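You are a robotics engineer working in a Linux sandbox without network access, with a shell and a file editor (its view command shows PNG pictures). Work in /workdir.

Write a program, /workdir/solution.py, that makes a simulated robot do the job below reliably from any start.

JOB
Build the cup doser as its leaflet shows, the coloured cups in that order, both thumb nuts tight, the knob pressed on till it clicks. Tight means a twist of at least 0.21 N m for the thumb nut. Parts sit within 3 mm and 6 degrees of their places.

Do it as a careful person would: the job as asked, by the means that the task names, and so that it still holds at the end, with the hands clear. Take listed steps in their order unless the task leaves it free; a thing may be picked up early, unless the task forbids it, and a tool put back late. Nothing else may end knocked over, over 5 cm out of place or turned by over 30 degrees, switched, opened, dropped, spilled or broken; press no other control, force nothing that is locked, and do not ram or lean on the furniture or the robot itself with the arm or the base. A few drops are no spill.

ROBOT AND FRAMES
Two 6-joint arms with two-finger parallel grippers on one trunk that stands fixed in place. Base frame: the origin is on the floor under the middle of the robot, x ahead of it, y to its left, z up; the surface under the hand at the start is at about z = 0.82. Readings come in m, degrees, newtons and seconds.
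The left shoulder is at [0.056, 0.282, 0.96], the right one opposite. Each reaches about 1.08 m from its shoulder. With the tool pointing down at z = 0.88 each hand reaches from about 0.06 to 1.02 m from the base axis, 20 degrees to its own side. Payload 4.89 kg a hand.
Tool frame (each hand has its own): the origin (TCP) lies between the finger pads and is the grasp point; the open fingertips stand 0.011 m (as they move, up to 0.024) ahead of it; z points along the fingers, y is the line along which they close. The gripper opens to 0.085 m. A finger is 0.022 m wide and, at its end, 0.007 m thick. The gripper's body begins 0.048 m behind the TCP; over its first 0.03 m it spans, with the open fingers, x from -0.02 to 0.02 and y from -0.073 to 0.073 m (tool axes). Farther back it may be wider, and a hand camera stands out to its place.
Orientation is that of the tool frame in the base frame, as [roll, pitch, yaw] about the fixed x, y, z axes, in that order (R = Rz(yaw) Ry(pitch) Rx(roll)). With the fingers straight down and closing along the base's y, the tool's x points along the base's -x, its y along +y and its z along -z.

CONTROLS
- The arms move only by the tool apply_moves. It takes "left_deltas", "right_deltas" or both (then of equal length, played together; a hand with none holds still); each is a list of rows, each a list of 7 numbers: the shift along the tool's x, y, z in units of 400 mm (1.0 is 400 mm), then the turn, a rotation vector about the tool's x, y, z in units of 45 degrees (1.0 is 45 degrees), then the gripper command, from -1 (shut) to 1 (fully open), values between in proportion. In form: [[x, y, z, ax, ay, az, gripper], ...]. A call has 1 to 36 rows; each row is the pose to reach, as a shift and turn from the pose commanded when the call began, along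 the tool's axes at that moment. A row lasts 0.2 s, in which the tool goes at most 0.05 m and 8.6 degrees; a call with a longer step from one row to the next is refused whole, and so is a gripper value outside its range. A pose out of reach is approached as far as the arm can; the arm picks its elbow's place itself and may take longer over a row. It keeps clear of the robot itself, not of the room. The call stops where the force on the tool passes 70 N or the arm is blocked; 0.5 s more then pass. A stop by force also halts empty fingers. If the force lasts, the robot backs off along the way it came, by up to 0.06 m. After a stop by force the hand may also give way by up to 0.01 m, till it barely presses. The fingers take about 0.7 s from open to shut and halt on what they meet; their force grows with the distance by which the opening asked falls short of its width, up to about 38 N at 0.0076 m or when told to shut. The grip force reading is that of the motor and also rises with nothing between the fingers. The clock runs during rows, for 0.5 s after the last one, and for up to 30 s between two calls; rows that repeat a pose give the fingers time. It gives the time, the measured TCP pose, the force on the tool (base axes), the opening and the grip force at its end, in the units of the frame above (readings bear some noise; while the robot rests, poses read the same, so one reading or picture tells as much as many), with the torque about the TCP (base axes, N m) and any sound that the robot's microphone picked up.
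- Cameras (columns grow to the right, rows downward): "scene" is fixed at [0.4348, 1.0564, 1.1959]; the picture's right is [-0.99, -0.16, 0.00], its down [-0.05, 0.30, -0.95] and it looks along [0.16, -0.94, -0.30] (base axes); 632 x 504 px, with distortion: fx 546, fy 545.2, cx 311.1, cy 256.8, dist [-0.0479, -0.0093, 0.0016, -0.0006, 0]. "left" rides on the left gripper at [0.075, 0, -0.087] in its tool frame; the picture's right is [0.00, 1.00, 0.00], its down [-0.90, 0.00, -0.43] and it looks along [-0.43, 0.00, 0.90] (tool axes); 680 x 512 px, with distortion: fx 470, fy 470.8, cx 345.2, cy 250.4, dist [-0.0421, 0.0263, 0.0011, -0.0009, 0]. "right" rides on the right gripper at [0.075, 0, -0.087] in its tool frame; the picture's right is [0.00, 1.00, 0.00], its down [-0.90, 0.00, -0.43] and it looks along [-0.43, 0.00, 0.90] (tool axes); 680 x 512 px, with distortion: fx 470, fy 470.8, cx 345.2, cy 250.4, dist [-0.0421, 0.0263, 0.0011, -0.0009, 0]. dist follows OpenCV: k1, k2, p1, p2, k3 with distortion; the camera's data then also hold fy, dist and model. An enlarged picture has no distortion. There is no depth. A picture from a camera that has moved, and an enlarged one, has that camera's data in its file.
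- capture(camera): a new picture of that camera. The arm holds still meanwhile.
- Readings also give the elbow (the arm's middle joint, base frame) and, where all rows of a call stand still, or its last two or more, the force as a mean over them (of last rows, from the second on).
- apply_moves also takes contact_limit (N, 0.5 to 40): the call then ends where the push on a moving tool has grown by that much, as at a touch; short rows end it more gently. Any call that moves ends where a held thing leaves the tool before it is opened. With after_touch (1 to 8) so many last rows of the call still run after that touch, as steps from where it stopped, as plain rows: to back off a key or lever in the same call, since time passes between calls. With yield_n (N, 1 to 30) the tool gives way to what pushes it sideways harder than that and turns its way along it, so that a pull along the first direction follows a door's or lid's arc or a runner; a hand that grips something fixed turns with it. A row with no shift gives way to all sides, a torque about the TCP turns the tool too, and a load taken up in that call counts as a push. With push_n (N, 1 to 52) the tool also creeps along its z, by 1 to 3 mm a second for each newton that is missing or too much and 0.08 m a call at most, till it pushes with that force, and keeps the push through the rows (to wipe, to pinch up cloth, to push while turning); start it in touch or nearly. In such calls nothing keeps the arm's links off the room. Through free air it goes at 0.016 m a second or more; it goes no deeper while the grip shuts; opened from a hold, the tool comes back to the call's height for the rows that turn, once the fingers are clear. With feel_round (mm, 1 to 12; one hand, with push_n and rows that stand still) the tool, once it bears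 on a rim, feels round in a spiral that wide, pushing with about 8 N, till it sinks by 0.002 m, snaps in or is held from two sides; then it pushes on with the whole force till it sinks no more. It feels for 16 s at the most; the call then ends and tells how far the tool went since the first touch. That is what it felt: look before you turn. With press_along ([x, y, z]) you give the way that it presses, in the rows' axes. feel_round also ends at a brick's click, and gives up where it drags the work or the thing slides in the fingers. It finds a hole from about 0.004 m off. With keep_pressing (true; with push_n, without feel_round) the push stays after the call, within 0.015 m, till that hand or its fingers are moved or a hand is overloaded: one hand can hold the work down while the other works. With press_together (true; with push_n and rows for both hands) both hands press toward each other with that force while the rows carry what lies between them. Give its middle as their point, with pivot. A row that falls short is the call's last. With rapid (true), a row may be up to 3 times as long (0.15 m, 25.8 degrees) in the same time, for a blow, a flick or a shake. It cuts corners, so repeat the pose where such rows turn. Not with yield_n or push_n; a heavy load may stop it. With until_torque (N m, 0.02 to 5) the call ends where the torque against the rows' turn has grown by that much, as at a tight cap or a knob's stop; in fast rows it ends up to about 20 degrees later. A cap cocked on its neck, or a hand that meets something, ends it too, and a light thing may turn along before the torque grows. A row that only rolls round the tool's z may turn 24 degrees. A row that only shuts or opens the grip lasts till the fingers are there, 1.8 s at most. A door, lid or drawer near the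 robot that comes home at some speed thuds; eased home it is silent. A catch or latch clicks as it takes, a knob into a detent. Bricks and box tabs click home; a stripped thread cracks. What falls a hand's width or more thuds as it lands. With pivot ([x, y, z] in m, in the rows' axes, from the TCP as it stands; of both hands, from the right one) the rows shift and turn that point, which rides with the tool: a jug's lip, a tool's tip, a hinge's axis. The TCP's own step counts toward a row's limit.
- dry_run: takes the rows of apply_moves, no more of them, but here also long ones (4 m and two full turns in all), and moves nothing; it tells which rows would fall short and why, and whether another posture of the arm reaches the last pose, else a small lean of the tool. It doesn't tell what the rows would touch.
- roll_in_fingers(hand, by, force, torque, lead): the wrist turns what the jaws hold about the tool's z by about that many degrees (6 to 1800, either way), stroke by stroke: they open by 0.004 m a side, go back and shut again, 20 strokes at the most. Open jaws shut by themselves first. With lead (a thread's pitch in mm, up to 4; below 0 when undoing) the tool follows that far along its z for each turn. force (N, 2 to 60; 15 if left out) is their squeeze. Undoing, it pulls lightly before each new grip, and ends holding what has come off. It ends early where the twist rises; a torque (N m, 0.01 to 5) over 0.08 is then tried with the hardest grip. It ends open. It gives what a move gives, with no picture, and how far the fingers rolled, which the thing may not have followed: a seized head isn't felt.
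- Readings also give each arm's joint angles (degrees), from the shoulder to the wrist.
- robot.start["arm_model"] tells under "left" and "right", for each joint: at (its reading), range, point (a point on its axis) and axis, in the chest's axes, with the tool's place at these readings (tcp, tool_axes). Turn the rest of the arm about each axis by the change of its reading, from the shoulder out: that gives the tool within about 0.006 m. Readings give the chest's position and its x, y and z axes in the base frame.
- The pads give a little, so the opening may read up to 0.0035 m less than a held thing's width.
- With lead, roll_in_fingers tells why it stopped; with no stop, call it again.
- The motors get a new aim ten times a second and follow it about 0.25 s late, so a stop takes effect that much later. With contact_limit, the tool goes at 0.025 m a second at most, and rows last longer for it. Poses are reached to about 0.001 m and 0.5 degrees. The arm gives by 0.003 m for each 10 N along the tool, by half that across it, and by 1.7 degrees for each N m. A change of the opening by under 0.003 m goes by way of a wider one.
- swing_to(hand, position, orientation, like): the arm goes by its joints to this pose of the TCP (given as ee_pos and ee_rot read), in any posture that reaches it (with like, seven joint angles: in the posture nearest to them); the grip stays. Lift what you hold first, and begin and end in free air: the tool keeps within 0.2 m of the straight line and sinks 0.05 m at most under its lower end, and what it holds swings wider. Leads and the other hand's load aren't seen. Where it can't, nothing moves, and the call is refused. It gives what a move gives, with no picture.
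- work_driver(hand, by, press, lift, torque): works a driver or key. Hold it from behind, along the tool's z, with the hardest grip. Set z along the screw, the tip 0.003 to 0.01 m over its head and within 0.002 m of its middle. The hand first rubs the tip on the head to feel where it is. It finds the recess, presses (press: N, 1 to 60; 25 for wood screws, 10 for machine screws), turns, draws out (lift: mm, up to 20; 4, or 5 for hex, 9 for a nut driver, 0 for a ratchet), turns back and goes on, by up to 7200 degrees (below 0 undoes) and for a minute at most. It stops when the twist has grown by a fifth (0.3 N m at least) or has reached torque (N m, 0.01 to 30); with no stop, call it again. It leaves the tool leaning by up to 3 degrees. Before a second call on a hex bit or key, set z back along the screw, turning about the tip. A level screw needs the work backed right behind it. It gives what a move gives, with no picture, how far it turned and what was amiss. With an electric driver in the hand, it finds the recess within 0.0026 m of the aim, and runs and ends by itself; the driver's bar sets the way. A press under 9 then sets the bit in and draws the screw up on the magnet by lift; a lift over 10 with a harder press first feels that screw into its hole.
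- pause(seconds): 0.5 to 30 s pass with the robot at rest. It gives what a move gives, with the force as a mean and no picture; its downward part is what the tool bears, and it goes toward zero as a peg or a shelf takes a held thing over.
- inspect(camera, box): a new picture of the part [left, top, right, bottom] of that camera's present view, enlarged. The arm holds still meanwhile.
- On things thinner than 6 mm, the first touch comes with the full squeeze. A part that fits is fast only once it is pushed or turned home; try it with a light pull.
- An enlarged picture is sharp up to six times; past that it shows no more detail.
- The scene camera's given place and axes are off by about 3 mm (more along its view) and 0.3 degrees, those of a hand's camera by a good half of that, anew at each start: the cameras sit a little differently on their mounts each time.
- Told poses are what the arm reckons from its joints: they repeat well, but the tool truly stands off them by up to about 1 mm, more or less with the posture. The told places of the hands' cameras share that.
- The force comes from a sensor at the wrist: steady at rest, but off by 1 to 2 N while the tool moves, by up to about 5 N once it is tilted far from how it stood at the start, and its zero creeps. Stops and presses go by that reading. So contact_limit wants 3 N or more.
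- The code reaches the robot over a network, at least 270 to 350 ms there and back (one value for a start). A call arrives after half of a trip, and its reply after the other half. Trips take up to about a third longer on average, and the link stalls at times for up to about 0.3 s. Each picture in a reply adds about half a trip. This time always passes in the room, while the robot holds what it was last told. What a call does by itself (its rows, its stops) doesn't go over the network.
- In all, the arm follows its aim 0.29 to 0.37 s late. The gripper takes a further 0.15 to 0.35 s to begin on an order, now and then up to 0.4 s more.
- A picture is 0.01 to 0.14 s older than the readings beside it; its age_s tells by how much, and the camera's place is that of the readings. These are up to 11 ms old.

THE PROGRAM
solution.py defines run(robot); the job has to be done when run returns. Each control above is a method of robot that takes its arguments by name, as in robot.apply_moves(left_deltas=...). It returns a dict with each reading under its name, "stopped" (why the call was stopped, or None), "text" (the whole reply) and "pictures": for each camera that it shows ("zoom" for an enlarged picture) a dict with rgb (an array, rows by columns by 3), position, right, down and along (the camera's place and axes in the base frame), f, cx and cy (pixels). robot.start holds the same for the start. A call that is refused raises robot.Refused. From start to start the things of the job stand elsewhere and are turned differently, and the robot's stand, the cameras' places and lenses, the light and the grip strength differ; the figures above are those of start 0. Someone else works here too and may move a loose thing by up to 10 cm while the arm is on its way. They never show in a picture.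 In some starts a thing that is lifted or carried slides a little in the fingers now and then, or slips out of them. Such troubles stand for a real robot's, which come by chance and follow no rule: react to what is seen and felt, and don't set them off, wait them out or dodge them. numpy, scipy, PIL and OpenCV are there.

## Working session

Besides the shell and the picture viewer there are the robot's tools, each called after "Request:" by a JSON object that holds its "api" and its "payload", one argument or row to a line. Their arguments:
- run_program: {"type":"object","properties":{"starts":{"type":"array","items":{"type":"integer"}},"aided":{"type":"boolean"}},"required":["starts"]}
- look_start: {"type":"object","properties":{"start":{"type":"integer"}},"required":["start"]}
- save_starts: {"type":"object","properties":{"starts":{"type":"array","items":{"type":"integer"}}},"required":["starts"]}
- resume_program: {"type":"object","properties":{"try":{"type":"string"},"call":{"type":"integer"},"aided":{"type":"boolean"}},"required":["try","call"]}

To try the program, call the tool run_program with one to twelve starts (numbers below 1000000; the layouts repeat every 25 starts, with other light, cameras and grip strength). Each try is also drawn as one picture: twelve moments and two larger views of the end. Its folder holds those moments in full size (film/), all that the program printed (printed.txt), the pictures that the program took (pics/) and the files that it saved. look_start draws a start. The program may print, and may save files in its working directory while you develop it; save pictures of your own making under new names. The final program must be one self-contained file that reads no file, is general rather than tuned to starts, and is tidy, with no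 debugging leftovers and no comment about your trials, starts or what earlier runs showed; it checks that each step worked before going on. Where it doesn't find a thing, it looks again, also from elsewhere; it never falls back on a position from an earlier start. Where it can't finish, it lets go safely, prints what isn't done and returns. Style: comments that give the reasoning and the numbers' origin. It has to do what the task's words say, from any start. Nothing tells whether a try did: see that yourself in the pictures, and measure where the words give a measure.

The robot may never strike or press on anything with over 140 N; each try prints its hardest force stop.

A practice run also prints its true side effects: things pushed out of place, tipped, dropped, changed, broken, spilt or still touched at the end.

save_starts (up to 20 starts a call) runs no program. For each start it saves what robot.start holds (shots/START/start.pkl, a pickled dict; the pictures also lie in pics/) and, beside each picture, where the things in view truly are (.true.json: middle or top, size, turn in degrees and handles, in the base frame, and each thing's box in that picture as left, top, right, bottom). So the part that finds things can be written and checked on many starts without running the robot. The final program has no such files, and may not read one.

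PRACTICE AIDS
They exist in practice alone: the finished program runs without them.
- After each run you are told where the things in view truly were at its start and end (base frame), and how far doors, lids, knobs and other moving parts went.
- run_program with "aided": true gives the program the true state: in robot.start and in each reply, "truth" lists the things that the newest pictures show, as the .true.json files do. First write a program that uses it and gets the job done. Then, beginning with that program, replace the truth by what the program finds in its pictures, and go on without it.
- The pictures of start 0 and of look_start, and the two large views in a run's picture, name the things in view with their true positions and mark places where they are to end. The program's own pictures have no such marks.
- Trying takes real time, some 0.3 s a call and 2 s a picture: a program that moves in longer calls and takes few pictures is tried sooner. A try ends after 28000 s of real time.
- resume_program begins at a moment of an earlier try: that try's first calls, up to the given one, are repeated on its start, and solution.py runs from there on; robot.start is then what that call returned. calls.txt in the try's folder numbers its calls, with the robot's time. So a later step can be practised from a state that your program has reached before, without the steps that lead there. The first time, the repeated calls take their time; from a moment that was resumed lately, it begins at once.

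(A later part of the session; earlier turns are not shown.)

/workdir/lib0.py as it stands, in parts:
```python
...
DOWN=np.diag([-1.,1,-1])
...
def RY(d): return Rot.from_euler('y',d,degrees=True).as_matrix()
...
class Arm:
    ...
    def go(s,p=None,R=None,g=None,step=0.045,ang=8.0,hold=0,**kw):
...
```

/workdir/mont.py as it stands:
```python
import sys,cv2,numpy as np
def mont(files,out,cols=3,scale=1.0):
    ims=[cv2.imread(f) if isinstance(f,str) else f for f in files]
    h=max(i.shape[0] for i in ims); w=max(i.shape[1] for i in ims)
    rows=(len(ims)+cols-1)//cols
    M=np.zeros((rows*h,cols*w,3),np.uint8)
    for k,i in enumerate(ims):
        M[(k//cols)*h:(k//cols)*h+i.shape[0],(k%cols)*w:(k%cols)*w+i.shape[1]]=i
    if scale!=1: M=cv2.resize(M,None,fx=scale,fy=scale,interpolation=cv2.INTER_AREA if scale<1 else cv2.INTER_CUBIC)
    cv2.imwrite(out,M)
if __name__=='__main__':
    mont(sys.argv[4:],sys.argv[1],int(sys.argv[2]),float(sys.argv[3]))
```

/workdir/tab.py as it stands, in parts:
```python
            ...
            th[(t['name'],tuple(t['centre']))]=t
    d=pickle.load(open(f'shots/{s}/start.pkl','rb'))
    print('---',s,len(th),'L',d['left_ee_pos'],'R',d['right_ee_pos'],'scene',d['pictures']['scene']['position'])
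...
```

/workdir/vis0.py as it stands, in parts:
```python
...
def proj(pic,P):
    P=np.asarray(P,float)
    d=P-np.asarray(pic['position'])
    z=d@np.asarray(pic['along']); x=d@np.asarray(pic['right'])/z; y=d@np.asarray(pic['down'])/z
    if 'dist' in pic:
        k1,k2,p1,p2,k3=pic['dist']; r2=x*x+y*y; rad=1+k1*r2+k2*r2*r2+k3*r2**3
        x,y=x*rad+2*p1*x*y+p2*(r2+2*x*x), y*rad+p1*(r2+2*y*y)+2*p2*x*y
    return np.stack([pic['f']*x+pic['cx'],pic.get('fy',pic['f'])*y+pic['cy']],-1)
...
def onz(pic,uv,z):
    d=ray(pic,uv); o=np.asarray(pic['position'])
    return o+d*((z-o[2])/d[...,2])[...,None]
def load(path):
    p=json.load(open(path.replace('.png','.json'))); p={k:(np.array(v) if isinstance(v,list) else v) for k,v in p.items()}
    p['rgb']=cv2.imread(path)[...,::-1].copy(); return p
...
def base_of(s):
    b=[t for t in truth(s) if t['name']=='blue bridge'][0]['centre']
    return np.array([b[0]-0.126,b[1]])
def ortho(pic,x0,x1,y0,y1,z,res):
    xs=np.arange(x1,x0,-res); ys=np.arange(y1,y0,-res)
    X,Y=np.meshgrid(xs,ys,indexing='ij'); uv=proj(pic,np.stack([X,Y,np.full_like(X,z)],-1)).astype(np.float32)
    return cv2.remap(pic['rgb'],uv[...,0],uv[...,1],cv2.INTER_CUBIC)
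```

View /workdir/v/m.png

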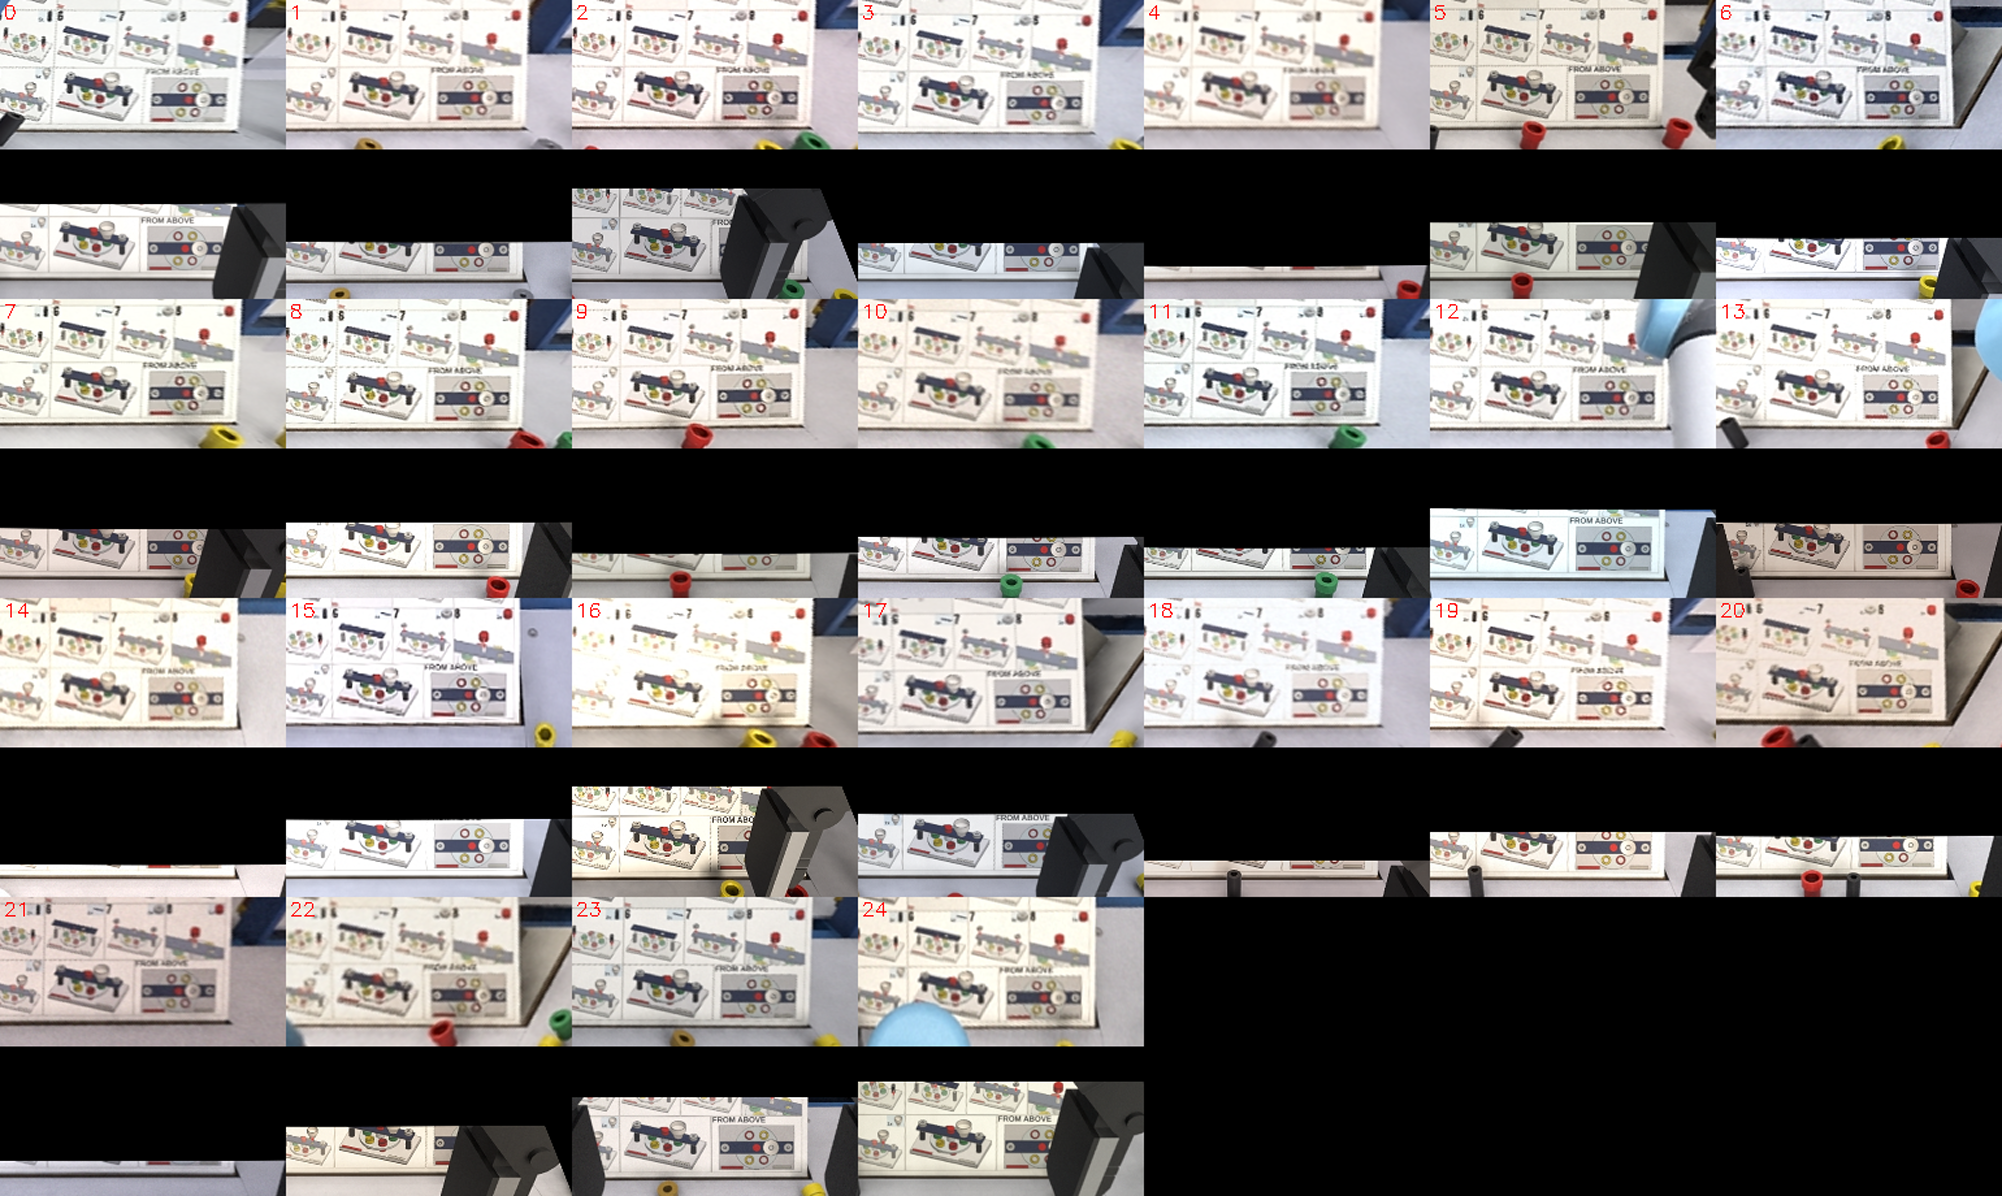

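```bash
cd /workdir; cat > p2.py <<'E'
CAM=np.array([0.075,0,-0.087]); ALONG=np.array([-0.431,0,0.902])
def view(A,P,R,dist,half,tag):
    P=np.array(P); a=R@ALONG; p=P-a*dist-R@CAM
    if np.linalg.norm((p-A.p)[:2])>0.02 and min(p[2],A.p[2])<0.97:
        A.go([A.p[0],A.p[1],max(A.p[2],0.99)]); A.go([p[0],p[1],max(p[2],0.99)],R)
    A.go(p,R,hold=2)
    h=470*half/dist; 
    r=A.r.inspect(camera=A.n,box=[int(345-h*1.33),int(250-h),int(345+h*1.33),int(250+h)])
    z=r['pictures']['zoom']; OUT[tag]=dict(z,ee=A.last[A.n+'_ee_pos'],rot=A.last[A.n+'_ee_rot'],hand=A.n)
OUT={}
def run(robot):
    L=Arm(robot,'left'); Rr=Arm(robot,'right')
    top=RY(25.5)@DOWN; obl=RY(-35)@DOWN
    for tag,P,half in [('spindle',[0.62,0.19,0.885],0.05),('postL',[0.62,0.294,0.885],0.05),('wheel',[0.696,0.415,0.845],0.08),('spacer',[0.574,0.442,0.855],0.035),('collar',[0.549,0.547,0.839],0.025),('knob',[0.836,0.489,0.831],0.025),('bridge',[0.746,0.19,0.85],0.11),('base',[0.62,0.19,0.85],0.11)]:
        view(L,P,obl if tag!='knob' else RY(-25)@DOWN,0.3 if half<0.1 else 0.36,half,tag+'_o')
        view(L,P,top if tag!='knob' else DOWN,0.28 if half<0.1 else 0.36,half,tag+'_t')
    L.go([0.5,0.4,1.15],DOWN)
    for tag,P,half in [('nut',[0.57,0.002,0.838],0.025),('cup',[0.555,-0.158,0.85],0.03),('lying',[0.798,-0.103,0.834],0.03),('throat',[0.825,-0.012,0.852],0.045)]:
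        view(Rr,P,obl,0.3,half,tag+'_o')
        view(Rr,P,top if P[0]<0.8 else DOWN,0.28,half,tag+'_t')
    pickle.dump(OUT,open('geo0.pkl','wb'))
E
cat lib0.py p2.py > solution.py
```

```text
(no output)
```

Request:
{"api": "run_program", "payload": {
  "starts": [0]
}}

```text
start 0: the program ran to its end; ended at 110 s after 69 calls; force stops 0; side effects: none; picture: runs/005_start0/film.png
truly, at the start (base frame, m): brass collar middle [0.549, 0.547, 0.839], turned -142.0 degrees; cup wheel middle [0.696, 0.415, 0.845], turned -90.0 degrees; green dose cup middle [0.626, -0.109, 0.85], turned -90.0 degrees; yellow dose cup middle [0.728, -0.28, 0.84], turned -93.0 degrees; red dose cup middle [0.555, -0.158, 0.85], turned 176.0 degrees; green dose cup middle [0.562, -0.079, 0.85], turned 101.0 degrees; yellow dose cup middle [0.687, -0.165, 0.85], turned 177.0 degrees; red dose cup middle [0.798, -0.103, 0.834], turned 91.0 degrees; blue bridge middle [0.746, 0.19, 0.846], turned -90.0 degrees; feed throat middle [0.825, -0.012, 0.852], turned 90.0 degrees; black spacer middle [0.832, 0.443, 0.846], turned 77.0 degrees; black spacer middle [0.574, 0.442, 0.855], turned -62.0 degrees; thumb nut middle [0.679, -0.101, 0.838], turned 13.0 degrees; thumb nut middle [0.57, 0.002, 0.838], turned 83.0 degrees; spindle knob middle [0.836, 0.489, 0.831], turned 39.0 degrees; doser base middle [0.62, 0.19, 0.875], turned -90.0 degrees
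truly, at the end (base frame, m): brass collar middle [0.549, 0.547, 0.839], turned -142.0 degrees; cup wheel middle [0.696, 0.415, 0.845], turned -90.0 degrees; green dose cup middle [0.626, -0.109, 0.85], turned -90.0 degrees; yellow dose cup middle [0.728, -0.28, 0.84], turned -93.0 degrees; red dose cup middle [0.555, -0.158, 0.85], turned 176.0 degrees; green dose cup middle [0.562, -0.079, 0.85], turned 101.0 degrees; yellow dose cup middle [0.687, -0.165, 0.85], turned 177.0 degrees; red dose cup middle [0.798, -0.103, 0.834], turned 91.0 degrees; blue bridge middle [0.746, 0.19, 0.846], turned -90.0 degrees; feed throat middle [0.825, -0.012, 0.852], turned 90.0 degrees; black spacer middle [0.832, 0.443, 0.846], turned 77.0 degrees; black spacer middle [0.574, 0.442, 0.855], turned -62.0 degrees; thumb nut middle [0.679, -0.101, 0.838], turned 13.0 degrees; thumb nut middle [0.57, 0.002, 0.838], turned 83.0 degrees; spindle knob middle [0.836, 0.489, 0.831], turned 39.0 degrees; doser kit board middle [0.658, 0.19, 0.835], turned -90.0 degrees
truly, parts that move: gauge plunger slides from 0 (shut) to 45 (open) mm: -0 at the start, -0 to -0 on the way, -0 at the end
```

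```bash
cd /workdir; ls runs/005_start0; python3 - <<'E'
import pickle,cv2
from mont import mont
import glob
d=pickle.load(open(glob.glob('runs/005_start0/**/geo0.pkl',recursive=True)[0],'rb'))
g=lambda ks:[d[k]['rgb'][::-1,::-1,::-1] for k in ks]
mont(g(['spindle_o','postL_o','wheel_o','base_o','bridge_o','wheel_t','base_t','bridge_t','spindle_t']),'v/m.png',3,0.95)
mont(g([a+b for b in('_o','_t') for a in ['spacer','collar','knob']]+[a+b for b in('_o','_t') for a in ['nut','cup','throat']]),'v/m2.png',3,0.7)
E
```

```text
calls.txt
film
film.png
geo0.pkl
pics
printed.txt
solution.py
```

View /workdir/v/m.png

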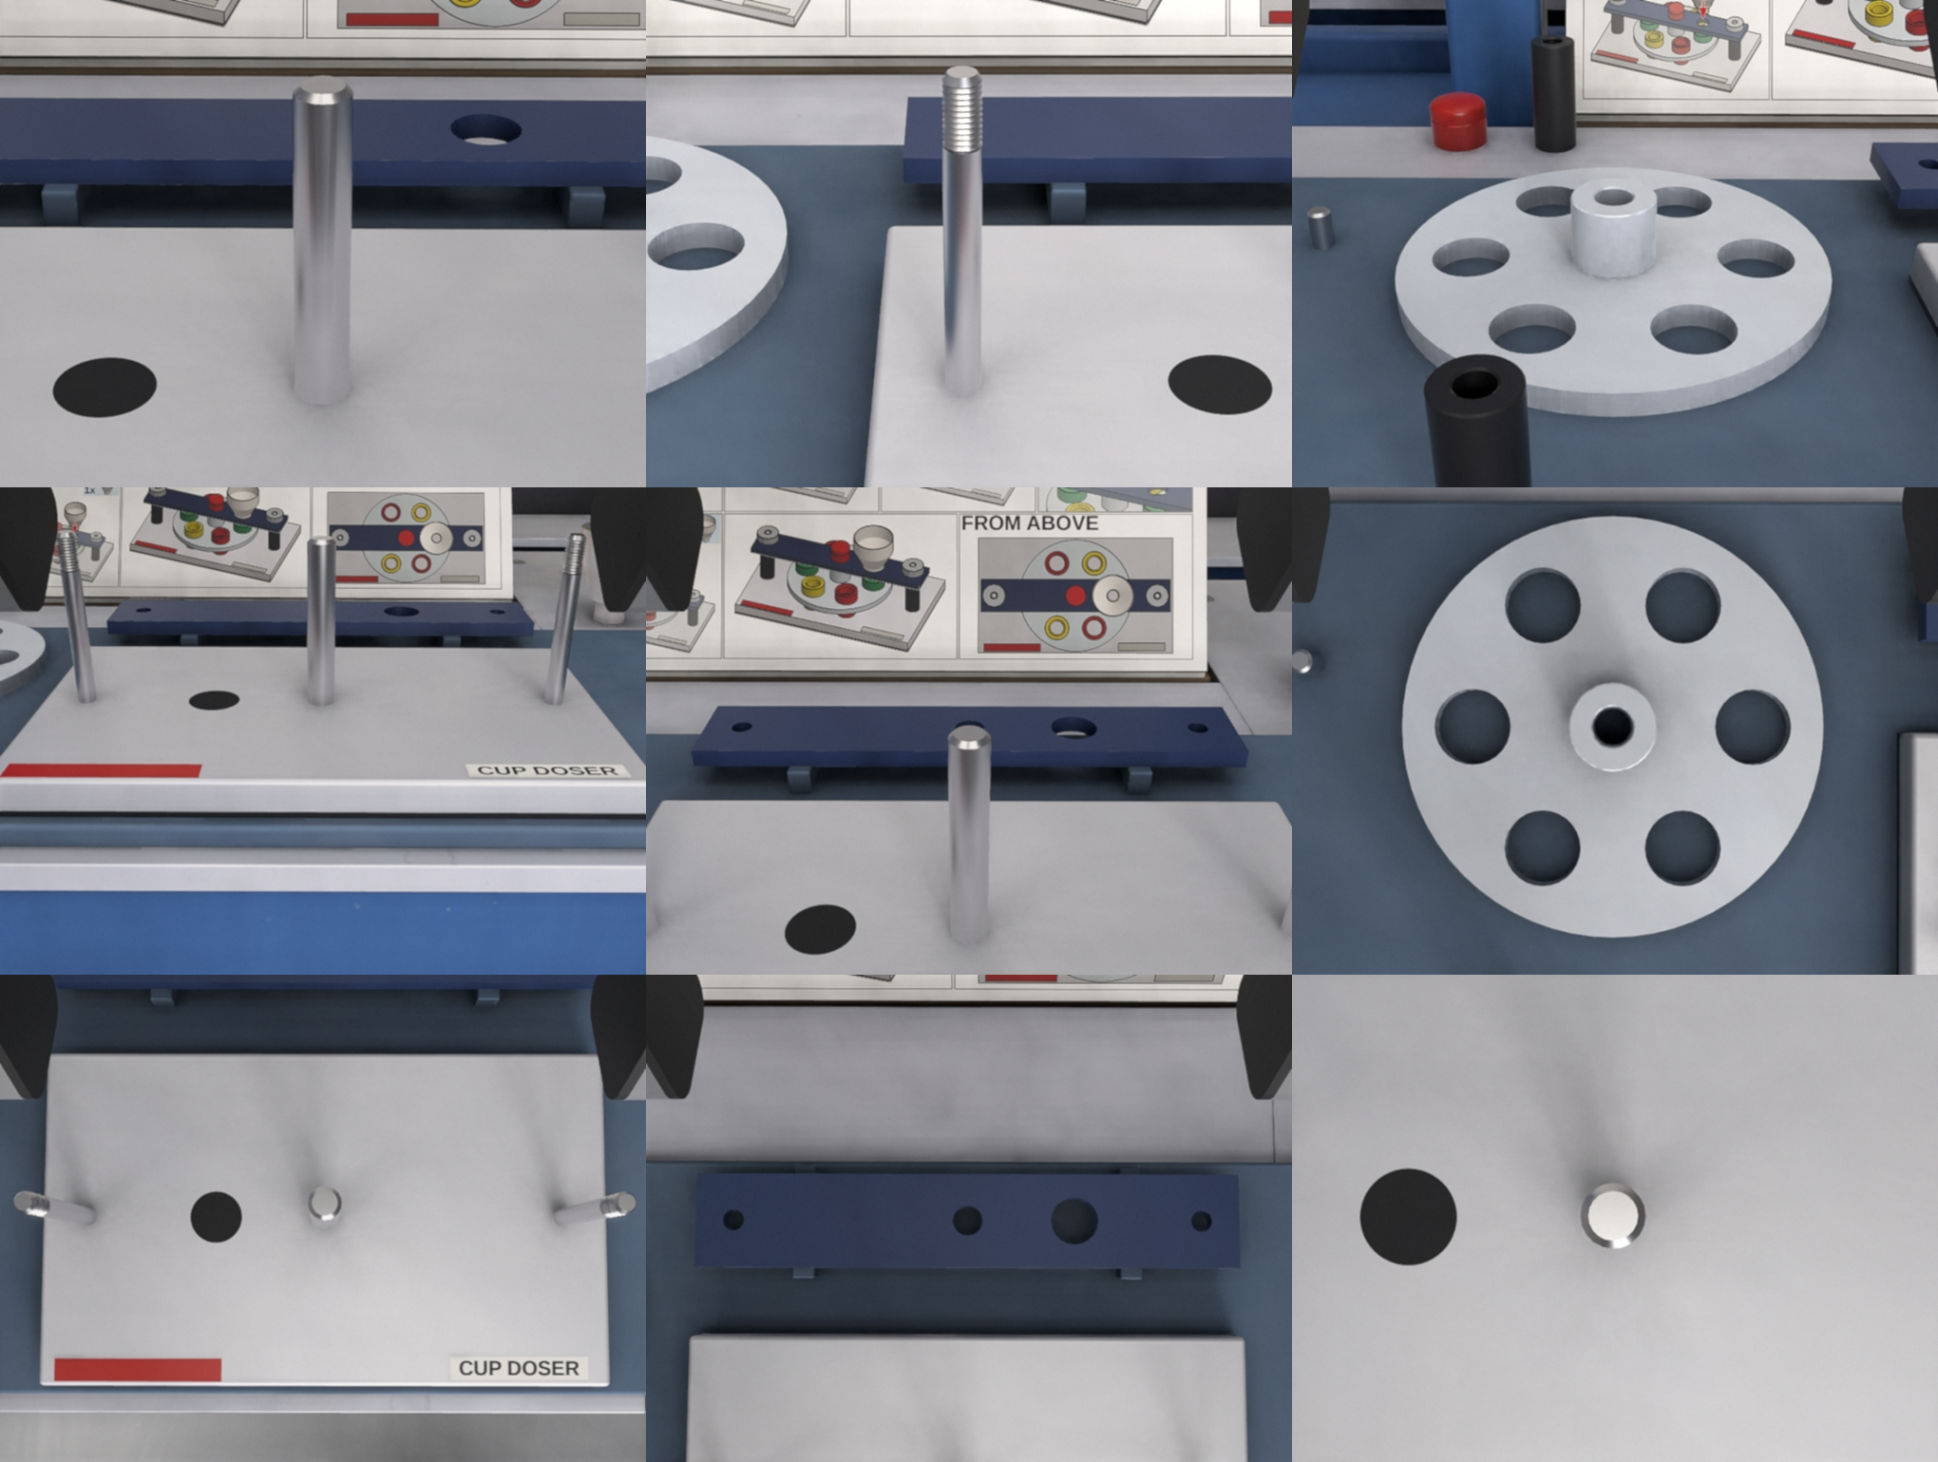

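View /workdir/v/m2.png

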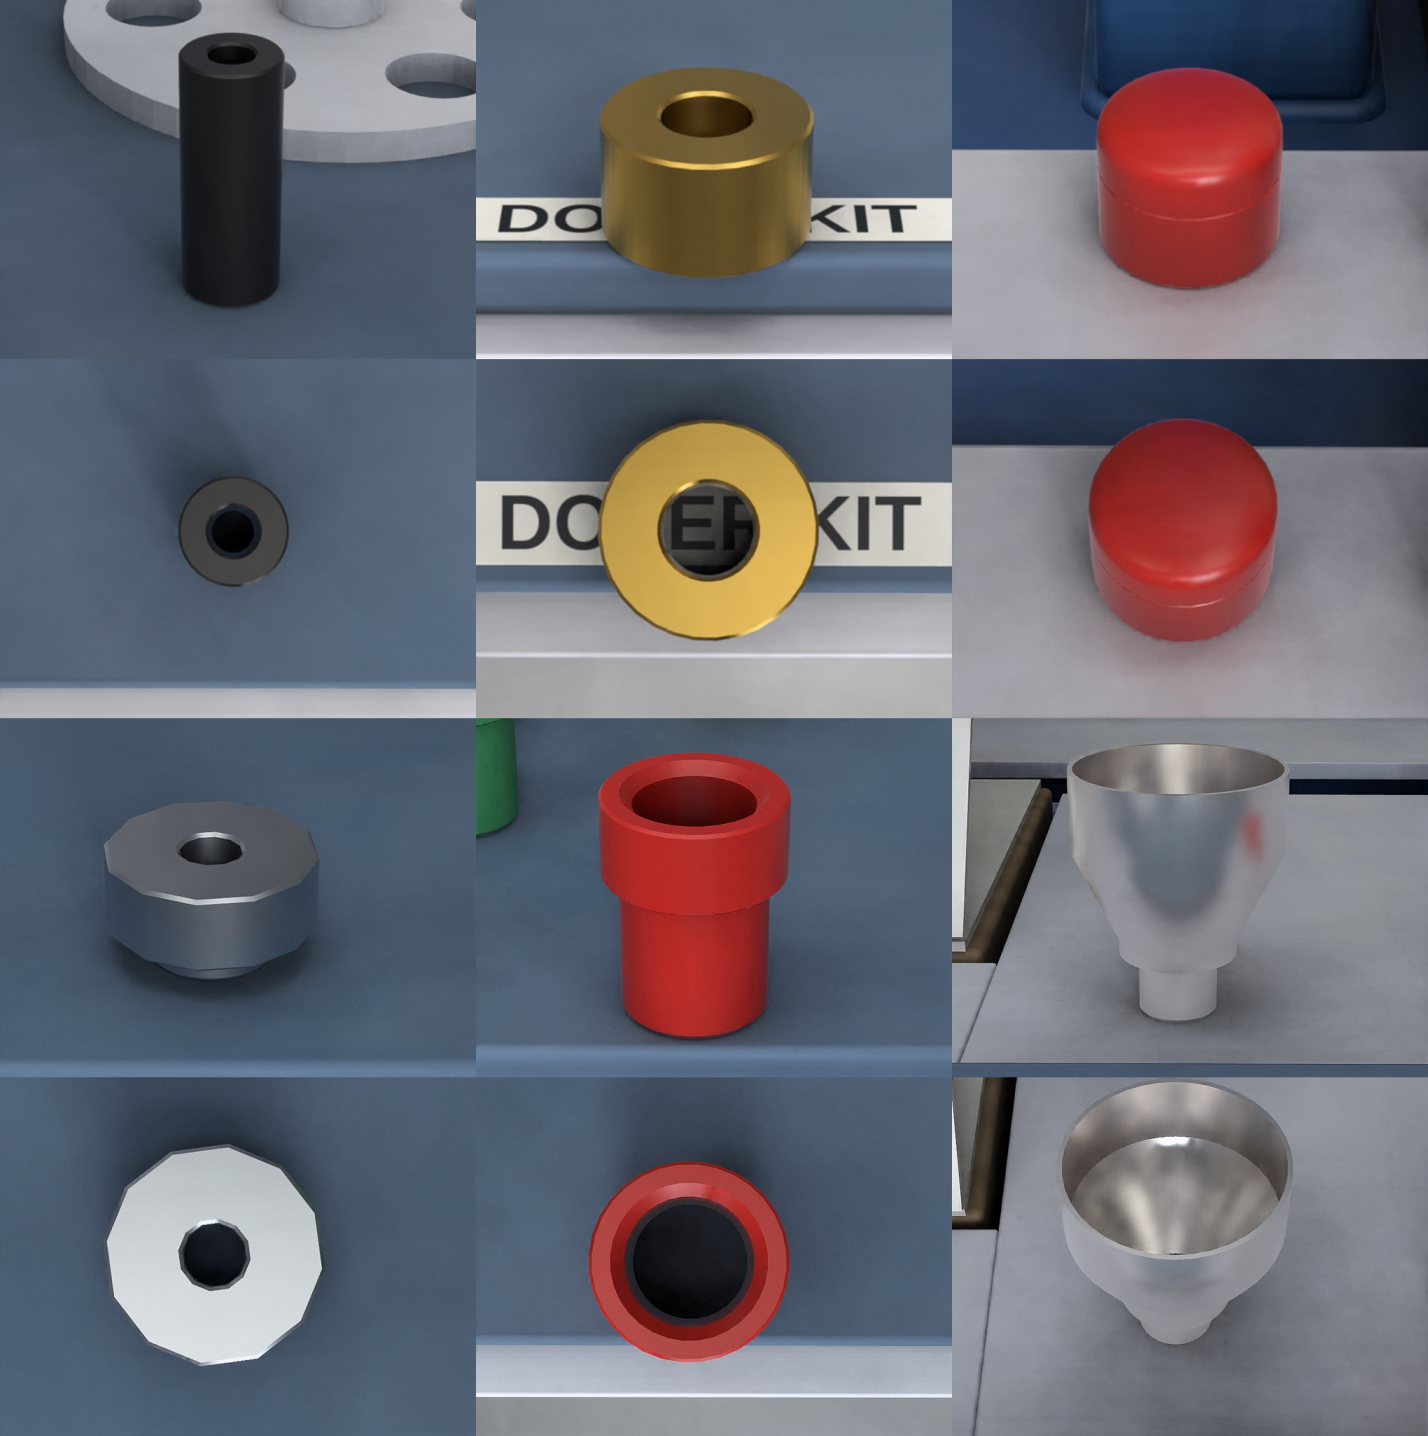

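```bash
cd /workdir; python3 - <<'E'
from vis0 import *
from mont import mont
d=pickle.load(open('runs/005_start0/geo0.pkl','rb'))
def side(tag,c,z0,hw,h,k):
    pic=d[tag]; ys=np.arange(hw,-hw,-1/k); zs=np.arange(h,-8,-1/k)
    Y,Z=np.meshgrid(ys,zs); P=np.stack([np.full_like(Y,c[0]),c[1]+Y/1e3,z0+Z/1e3],-1)
    uv=proj(pic,P).astype(np.float32); im=cv2.remap(pic['rgb'],uv[...,0],uv[...,1],cv2.INTER_CUBIC)[...,::-1].copy()
    im=(255*(im/255.)**0.7).astype(np.uint8)
    o=im.copy()
    for z in range(-5,h,5):
        v=int((h-z)*k); cv2.line(o,(0,v),(im.shape[1],v),(0,255,255) if z%10==0 else (255,255,255),1); cv2.putText(im,str(z),(0,v),0,0.4,(0,0,0),1)
    for y in range(-(hw//5)*5,hw,5):
        u=int((hw-y)*k); cv2.line(o,(u,0),(u,im.shape[0]),(0,255,255) if y%10==0 else (255,255,255),1)
    return cv2.addWeighted(im,0.7,o,0.3,0)
ims=[side('cup_o',(0.555,-0.158),0.83,20,52,10),side('nut_o',(0.57,0.002),0.83,20,30,10),side('throat_o',(0.825,-0.012),0.82,32,76,10),side('knob_o',(0.836,0.489),0.82,20,40,10),side('postL_o',(0.62,0.294),0.83,10,96,8)]
H=max(i.shape[0] for i in ims)
cv2.imwrite('v/m.png',np.hstack([np.pad(i,((H-i.shape[0],0),(0,0),(0,0))) for i in ims]))
# radial profiles in top views
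def prof(tag,c,z,rmax):
    pic=d[tag]; c=np.array(c,float)
    g=cv2.GaussianBlur(pic['rgb'].astype(np.float32),(0,0),0.8)
    rs=np.arange(0.5,rmax,0.05); th=np.linspace(0,2*np.pi,180,endpoint=False)
    def f(c):
        P=np.stack([c[0]+np.outer(np.cos(th),rs)/1e3,c[1]+np.outer(np.sin(th),rs)/1e3,np.full((180,len(rs)),z)],-1)
        uv=proj(pic,P).astype(np.float32); im=cv2.remap(g,uv[...,0],uv[...,1],cv2.INTER_LINEAR)
        return np.linalg.norm(np.gradient(im,axis=1),axis=-1).mean(0)
    from scipy.optimize import minimize
    best=max(((dx,dy) for dx in np.arange(-3,3.1,0.5) for dy in np.arange(-3,3.1,0.5)),key=lambda v:(f(c+np.array(v)/1e3)**2).sum())
    r=minimize(lambda v:-(f(c+v/1e3)**2).sum(),best,method='Nelder-Mead',options=dict(initial_simplex=np.array(best)+np.array([[0,0],[.3,0],[0,.3]])))
    p=f(c+r.x/1e3); from scipy.signal import find_peaks
    pk=find_peaks(p,prominence=0.12*p.max())[0]
    print(tag,'c',(c+r.x/1e3).round(4),'radii',[(round(rs[i],2),round(float(p[i]),1)) for i in pk])
prof('spindle_t',(0.62,0.19),0.921,9); prof('spindle_t',(0.62,0.238),0.844,15)
prof('postL_t',(0.62,0.294),0.921,6)
prof('wheel_t',(0.696,0.415),0.861,20); prof('wheel_t',(0.696,0.415),0.838,80)
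for a in range(6): prof('wheel_t',(0.696+0.048*np.cos(np.radians(30+60*a)),0.415+0.048*np.sin(np.radians(30+60*a))),0.838,16)
prof('spacer_t',(0.574,0.442),0.881,13); prof('collar_t',(0.549,0.547),0.848,18); prof('nut_t',(0.57,0.002),0.846,18); prof('cup_t',(0.555,-0.158),0.87,18); prof('throat_t',(0.825,-0.012),0.884,30)
for y in (0.104,0,-0.048,-0.104): prof('bridge_t',(0.746,0.19+y),0.85,13)
print(onz(d['bridge_t'],[[680-(696-646)/.95,513-(1175-974)/.95],[680-(1240-646)/.95,513-(1267-974)/.95]],0.85))
print(onz(d['base_t'],[[680-50/.95,513-(1054-974)/.95],[680-609/.95,513-(1382-974)/.95],[680-55/.95,513-(1358-974)/.95],[680-221/.95,513-(1381-974)/.95]],0.844))
print(onz(d['base_o'],[[680-214/.95,513-(700-487)/.95]],0.844),onz(d['base_o'],[[680-214/.95,513-(700-487)/.95]],0.842))
E
```

```text
spindle_t c [0.6211 0.1894] radii [(np.float64(4.5), 18.5), (np.float64(5.85), 10.0)]
spindle_t c [0.6214 0.2376] radii [(np.float64(11.45), 18.9)]
postL_t c [0.6211 0.2945] radii [(np.float64(3.05), 20.0), (np.float64(3.9), 9.2)]
wheel_t c [0.6969 0.4146] radii [(np.float64(6.4), 11.2), (np.float64(13.9), 4.8)]
wheel_t c [0.697  0.4145] radii [(np.float64(6.9), 10.3), (np.float64(15.15), 4.2), (np.float64(35.55), 2.2), (np.float64(60.7), 1.5), (np.float64(72.05), 10.8)]
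wheel_t c [0.7387 0.4384] radii [(np.float64(12.9), 9.8)]
wheel_t c [0.6972 0.4625] radii [(np.float64(12.85), 10.4)]
wheel_t c [0.6555 0.4387] radii [(np.float64(12.85), 11.5)]
wheel_t c [0.6554 0.3907] radii [(np.float64(12.9), 12.5)]
wheel_t c [0.6968 0.3665] radii [(np.float64(12.85), 11.7)]
wheel_t c [0.7385 0.3904] radii [(np.float64(12.85), 10.5)]
spacer_t c [0.5749 0.4416] radii [(np.float64(3.75), 6.1), (np.float64(5.05), 8.0), (np.float64(9.5), 6.1), (np.float64(9.95), 8.2)]
collar_t c [0.5499 0.5467] radii [(np.float64(6.05), 11.8), (np.float64(6.45), 9.1), (np.float64(6.95), 27.7), (np.float64(14.5), 22.8), (np.float64(14.95), 16.7)]
nut_t c [0.5686 0.0052] radii [(np.float64(4.25), 25.6), (np.float64(4.8), 38.3), (np.float64(14.25), 23.7)]
cup_t c [ 0.5536 -0.1549] radii [(np.float64(8.8), 5.6), (np.float64(10.15), 12.7), (np.float64(12.25), 13.8), (np.float64(15.1), 11.0), (np.float64(15.6), 16.4)]
throat_t c [ 0.8235 -0.0094] radii [(np.float64(5.7), 1.9), (np.float64(8.4), 3.0), (np.float64(25.95), 9.3), (np.float64(27.2), 4.1)]
bridge_t c [0.7471 0.2943] radii [(np.float64(4.55), 2.5)]
bridge_t c [0.7467 0.1892] radii [(np.float64(6.6), 2.7)]
bridge_t c [0.7466 0.1413] radii [(np.float64(10.45), 2.3)]
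bridge_t c [0.7464 0.0842] radii [(np.float64(4.6), 2.7)]
[[0.76733368 0.31180149 0.85      ]
 [0.72583501 0.06776074 0.85      ]]
[[0.69546833 0.31349344 0.844     ]
 [0.54845678 0.0647583  0.844     ]
 [0.55931724 0.30818623 0.844     ]
 [0.54919045 0.23504994 0.844     ]]
[[0.629607   0.23827637 0.844     ]] [[0.63426676 0.2389413  0.842     ]]
```

View /workdir/v/m.png

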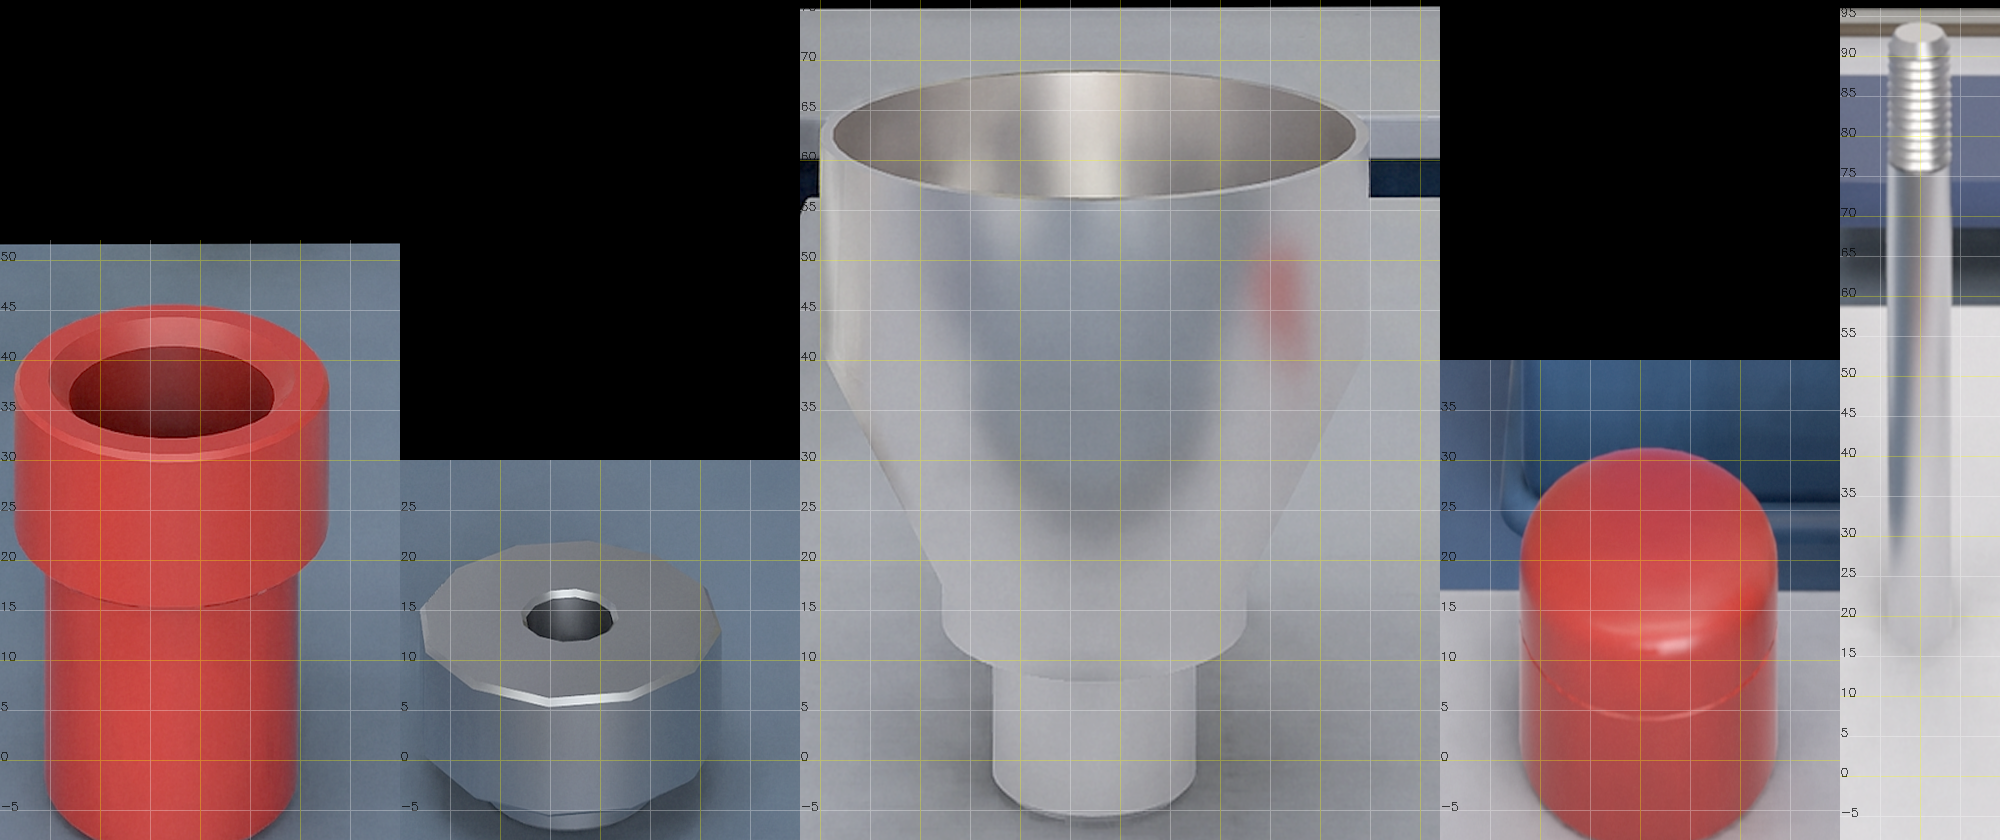

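```bash
cd /workdir; python3 - <<'E'
from vis0 import *
from mont import mont
S={s:pickle.load(open(f'shots/{s}/start.pkl','rb')) for s in range(25)}
def grid(im,r0,c0,res,step=0.1):
    im=im[...,::-1].copy()
    for x in np.arange(-1,1.5,step):
        v=int(round((r0-x)/res)); cv2.line(im,(0,v),(im.shape[1],v),(0,255,255),1); cv2.putText(im,'%.1f'%x,(0,v),0,0.45,(0,0,255),1)
        u=int(round((c0-x)/res)); cv2.line(im,(u,0),(u,im.shape[0]),(0,255,255),1); cv2.putText(im,'%.1f'%x,(u,12),0,0.45,(0,0,255),1)
    return im
st=[]
for s in range(25):
    b=base_of(s)
    for c in ('scene','left','right'):
        p=S[s]['pictures'][c]
        o=ortho(p,b[0]-0.2,b[0]+0.45,b[1]-0.85,b[1]+0.85,0.825,0.001).astype(np.float32); o[o.sum(-1)==0]=np.nan
        if c=='scene' and s in (4,12,14,15,24,22,6,11,16,17,20): st.append(o)
m=np.nan_to_num(np.nanmedian(np.array(st),0)).astype(np.uint8)
a=grid(m,0.45,0.85,0.001)
ims=[]
for s,pl in ((0,'y'),(19,'y'),(15,'x')):
    b=base_of(s); p=S[s]['pictures']['scene']
    if pl=='y':
        X,Z=np.meshgrid(np.arange(0.5,-0.06,-0.001),np.arange(1.3,0.78,-0.001)); P=np.stack([b[0]+X,b[1]-0.54+0*X,Z],-1); c0=0.5
    else:
        X,Z=np.meshgrid(np.arange(-0.25,-0.81,-0.001),np.arange(1.3,0.78,-0.001)); P=np.stack([b[0]+0.23+0*X,b[1]+X,Z],-1); c0=-0.25
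    uv=proj(p,P).astype(np.float32); ims.append(grid(cv2.remap(p['rgb'],uv[...,0],uv[...,1],cv2.INTER_CUBIC),1.3,c0,0.001))
b=np.hstack(ims); b=np.pad(b,((0,0),(0,a.shape[1]-b.shape[1]),(0,0)))
cv2.imwrite('v/m.png',np.vstack([a,b]))
E
```

```text
Traceback (most recent call last):
  File "<stdin>", line 17, in <module>
ValueError: setting an array element with a sequence. The requested array has an inhomogeneous shape after 1 dimensions. The detected shape was (11,) + inhomogeneous part.
```

View /workdir/v/m.png

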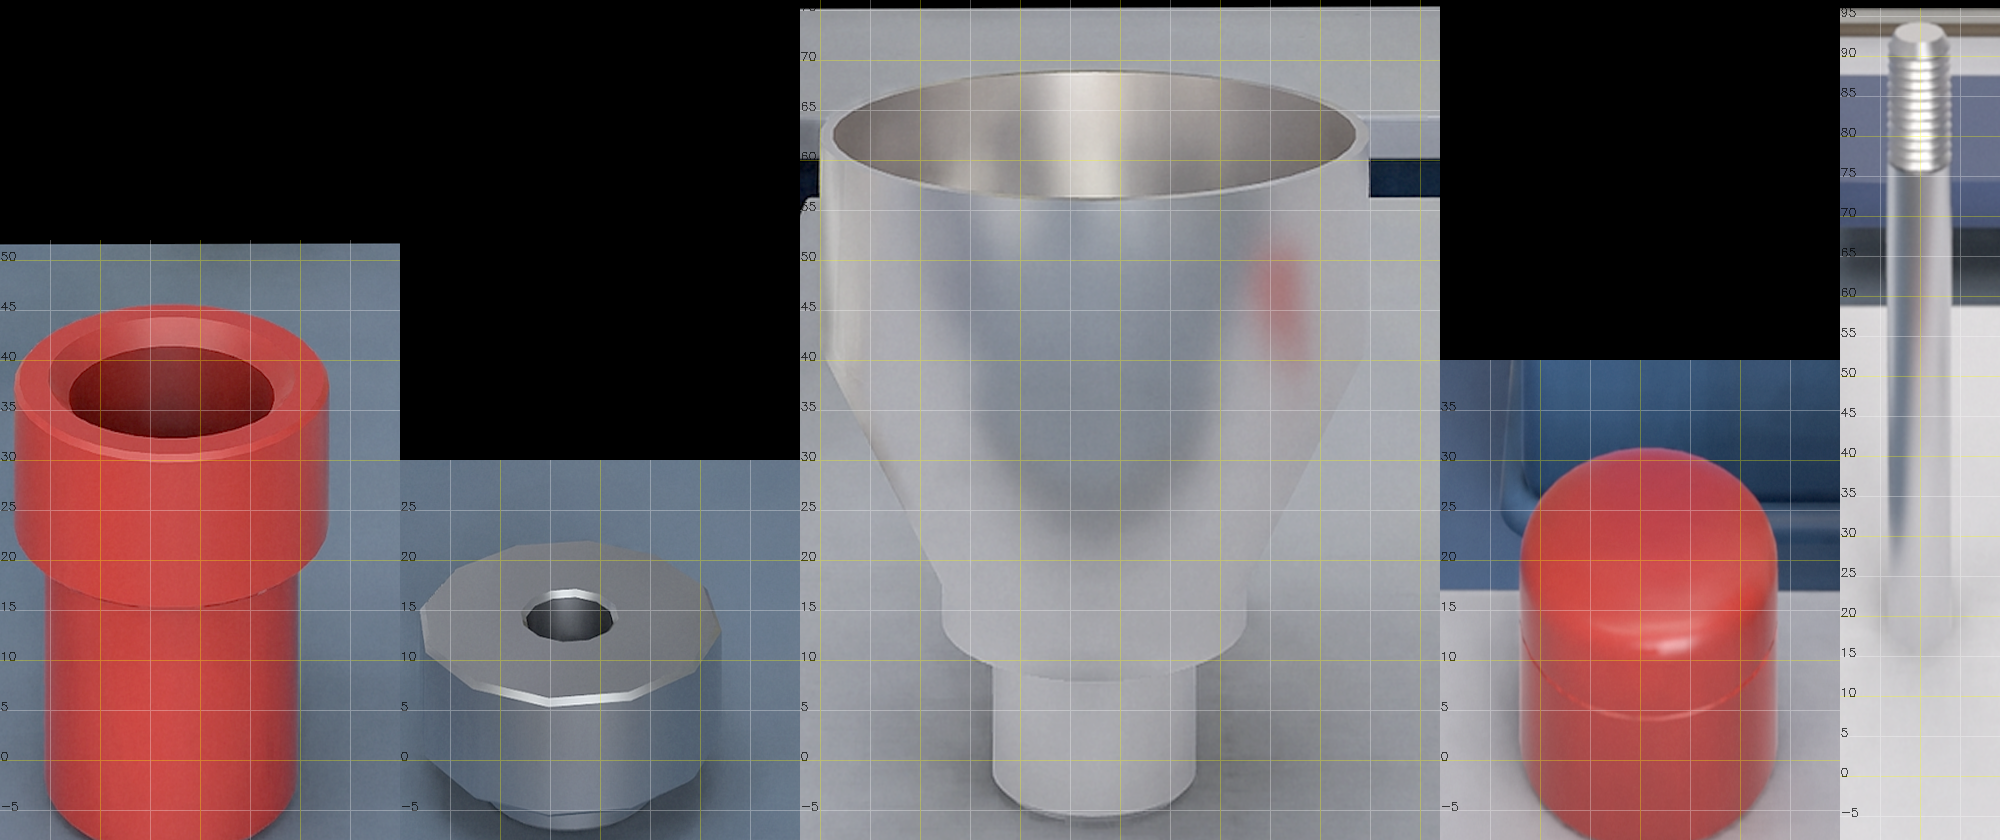

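```bash
cd /workdir; sed -i 's/xs=np.arange(x1,x0,-res); ys=np.arange(y1,y0,-res)/xs=x1-res*np.arange(round((x1-x0)\/res)); ys=y1-res*np.arange(round((y1-y0)\/res))/' vis0.py; python3 - <<'E'
from vis0 import *
from mont import mont
S={s:pickle.load(open(f'shots/{s}/start.pkl','rb')) for s in range(25)}
def grid(im,r0,c0,res,step=0.1):
    im=im[...,::-1].copy()
    for x in np.arange(-1,1.5,step):
        v=int(round((r0-x)/res)); cv2.line(im,(0,v),(im.shape[1],v),(0,255,255),1); cv2.putText(im,'%.1f'%x,(0,v),0,0.45,(0,0,255),1)
        u=int(round((c0-x)/res)); cv2.line(im,(u,0),(u,im.shape[0]),(0,255,255),1); cv2.putText(im,'%.1f'%x,(u,12),0,0.45,(0,0,255),1)
    return im
st=[]
for s in (4,12,14,15,24,22,6,11,16,17,20):
    b=base_of(s)
    p=S[s]['pictures']['scene']
    o=ortho(p,b[0]-0.2,b[0]+0.45,b[1]-0.85,b[1]+0.85,0.825,0.001).astype(np.float32); o[o.sum(-1)==0]=np.nan
    st.append(o)
m=np.nan_to_num(np.nanmedian(np.array(st),0)).astype(np.uint8)
a=grid(m,0.45,0.85,0.001)
ims=[]
for s,pl in ((0,'y'),(19,'y'),(15,'x')):
    b=base_of(s); p=S[s]['pictures']['scene']
    if pl=='y':
        X,Z=np.meshgrid(0.5-np.arange(560)/1e3,1.3-np.arange(520)/1e3); P=np.stack([b[0]+X,b[1]-0.54+0*X,Z],-1); c0=0.5
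    else:
        X,Z=np.meshgrid(-.25-np.arange(560)/1e3,1.3-np.arange(520)/1e3); P=np.stack([b[0]+0.23+0*X,b[1]+X,Z],-1); c0=-0.25
    uv=proj(p,P).astype(np.float32); ims.append(grid(cv2.remap(p['rgb'],uv[...,0],uv[...,1],cv2.INTER_CUBIC),1.3,c0,0.001))
b=np.hstack(ims); b=np.pad(b,((0,0),(0,a.shape[1]-b.shape[1]),(0,0)))
cv2.imwrite('v/m.png',np.vstack([a,b]))
E
```

```text
(no output)
```

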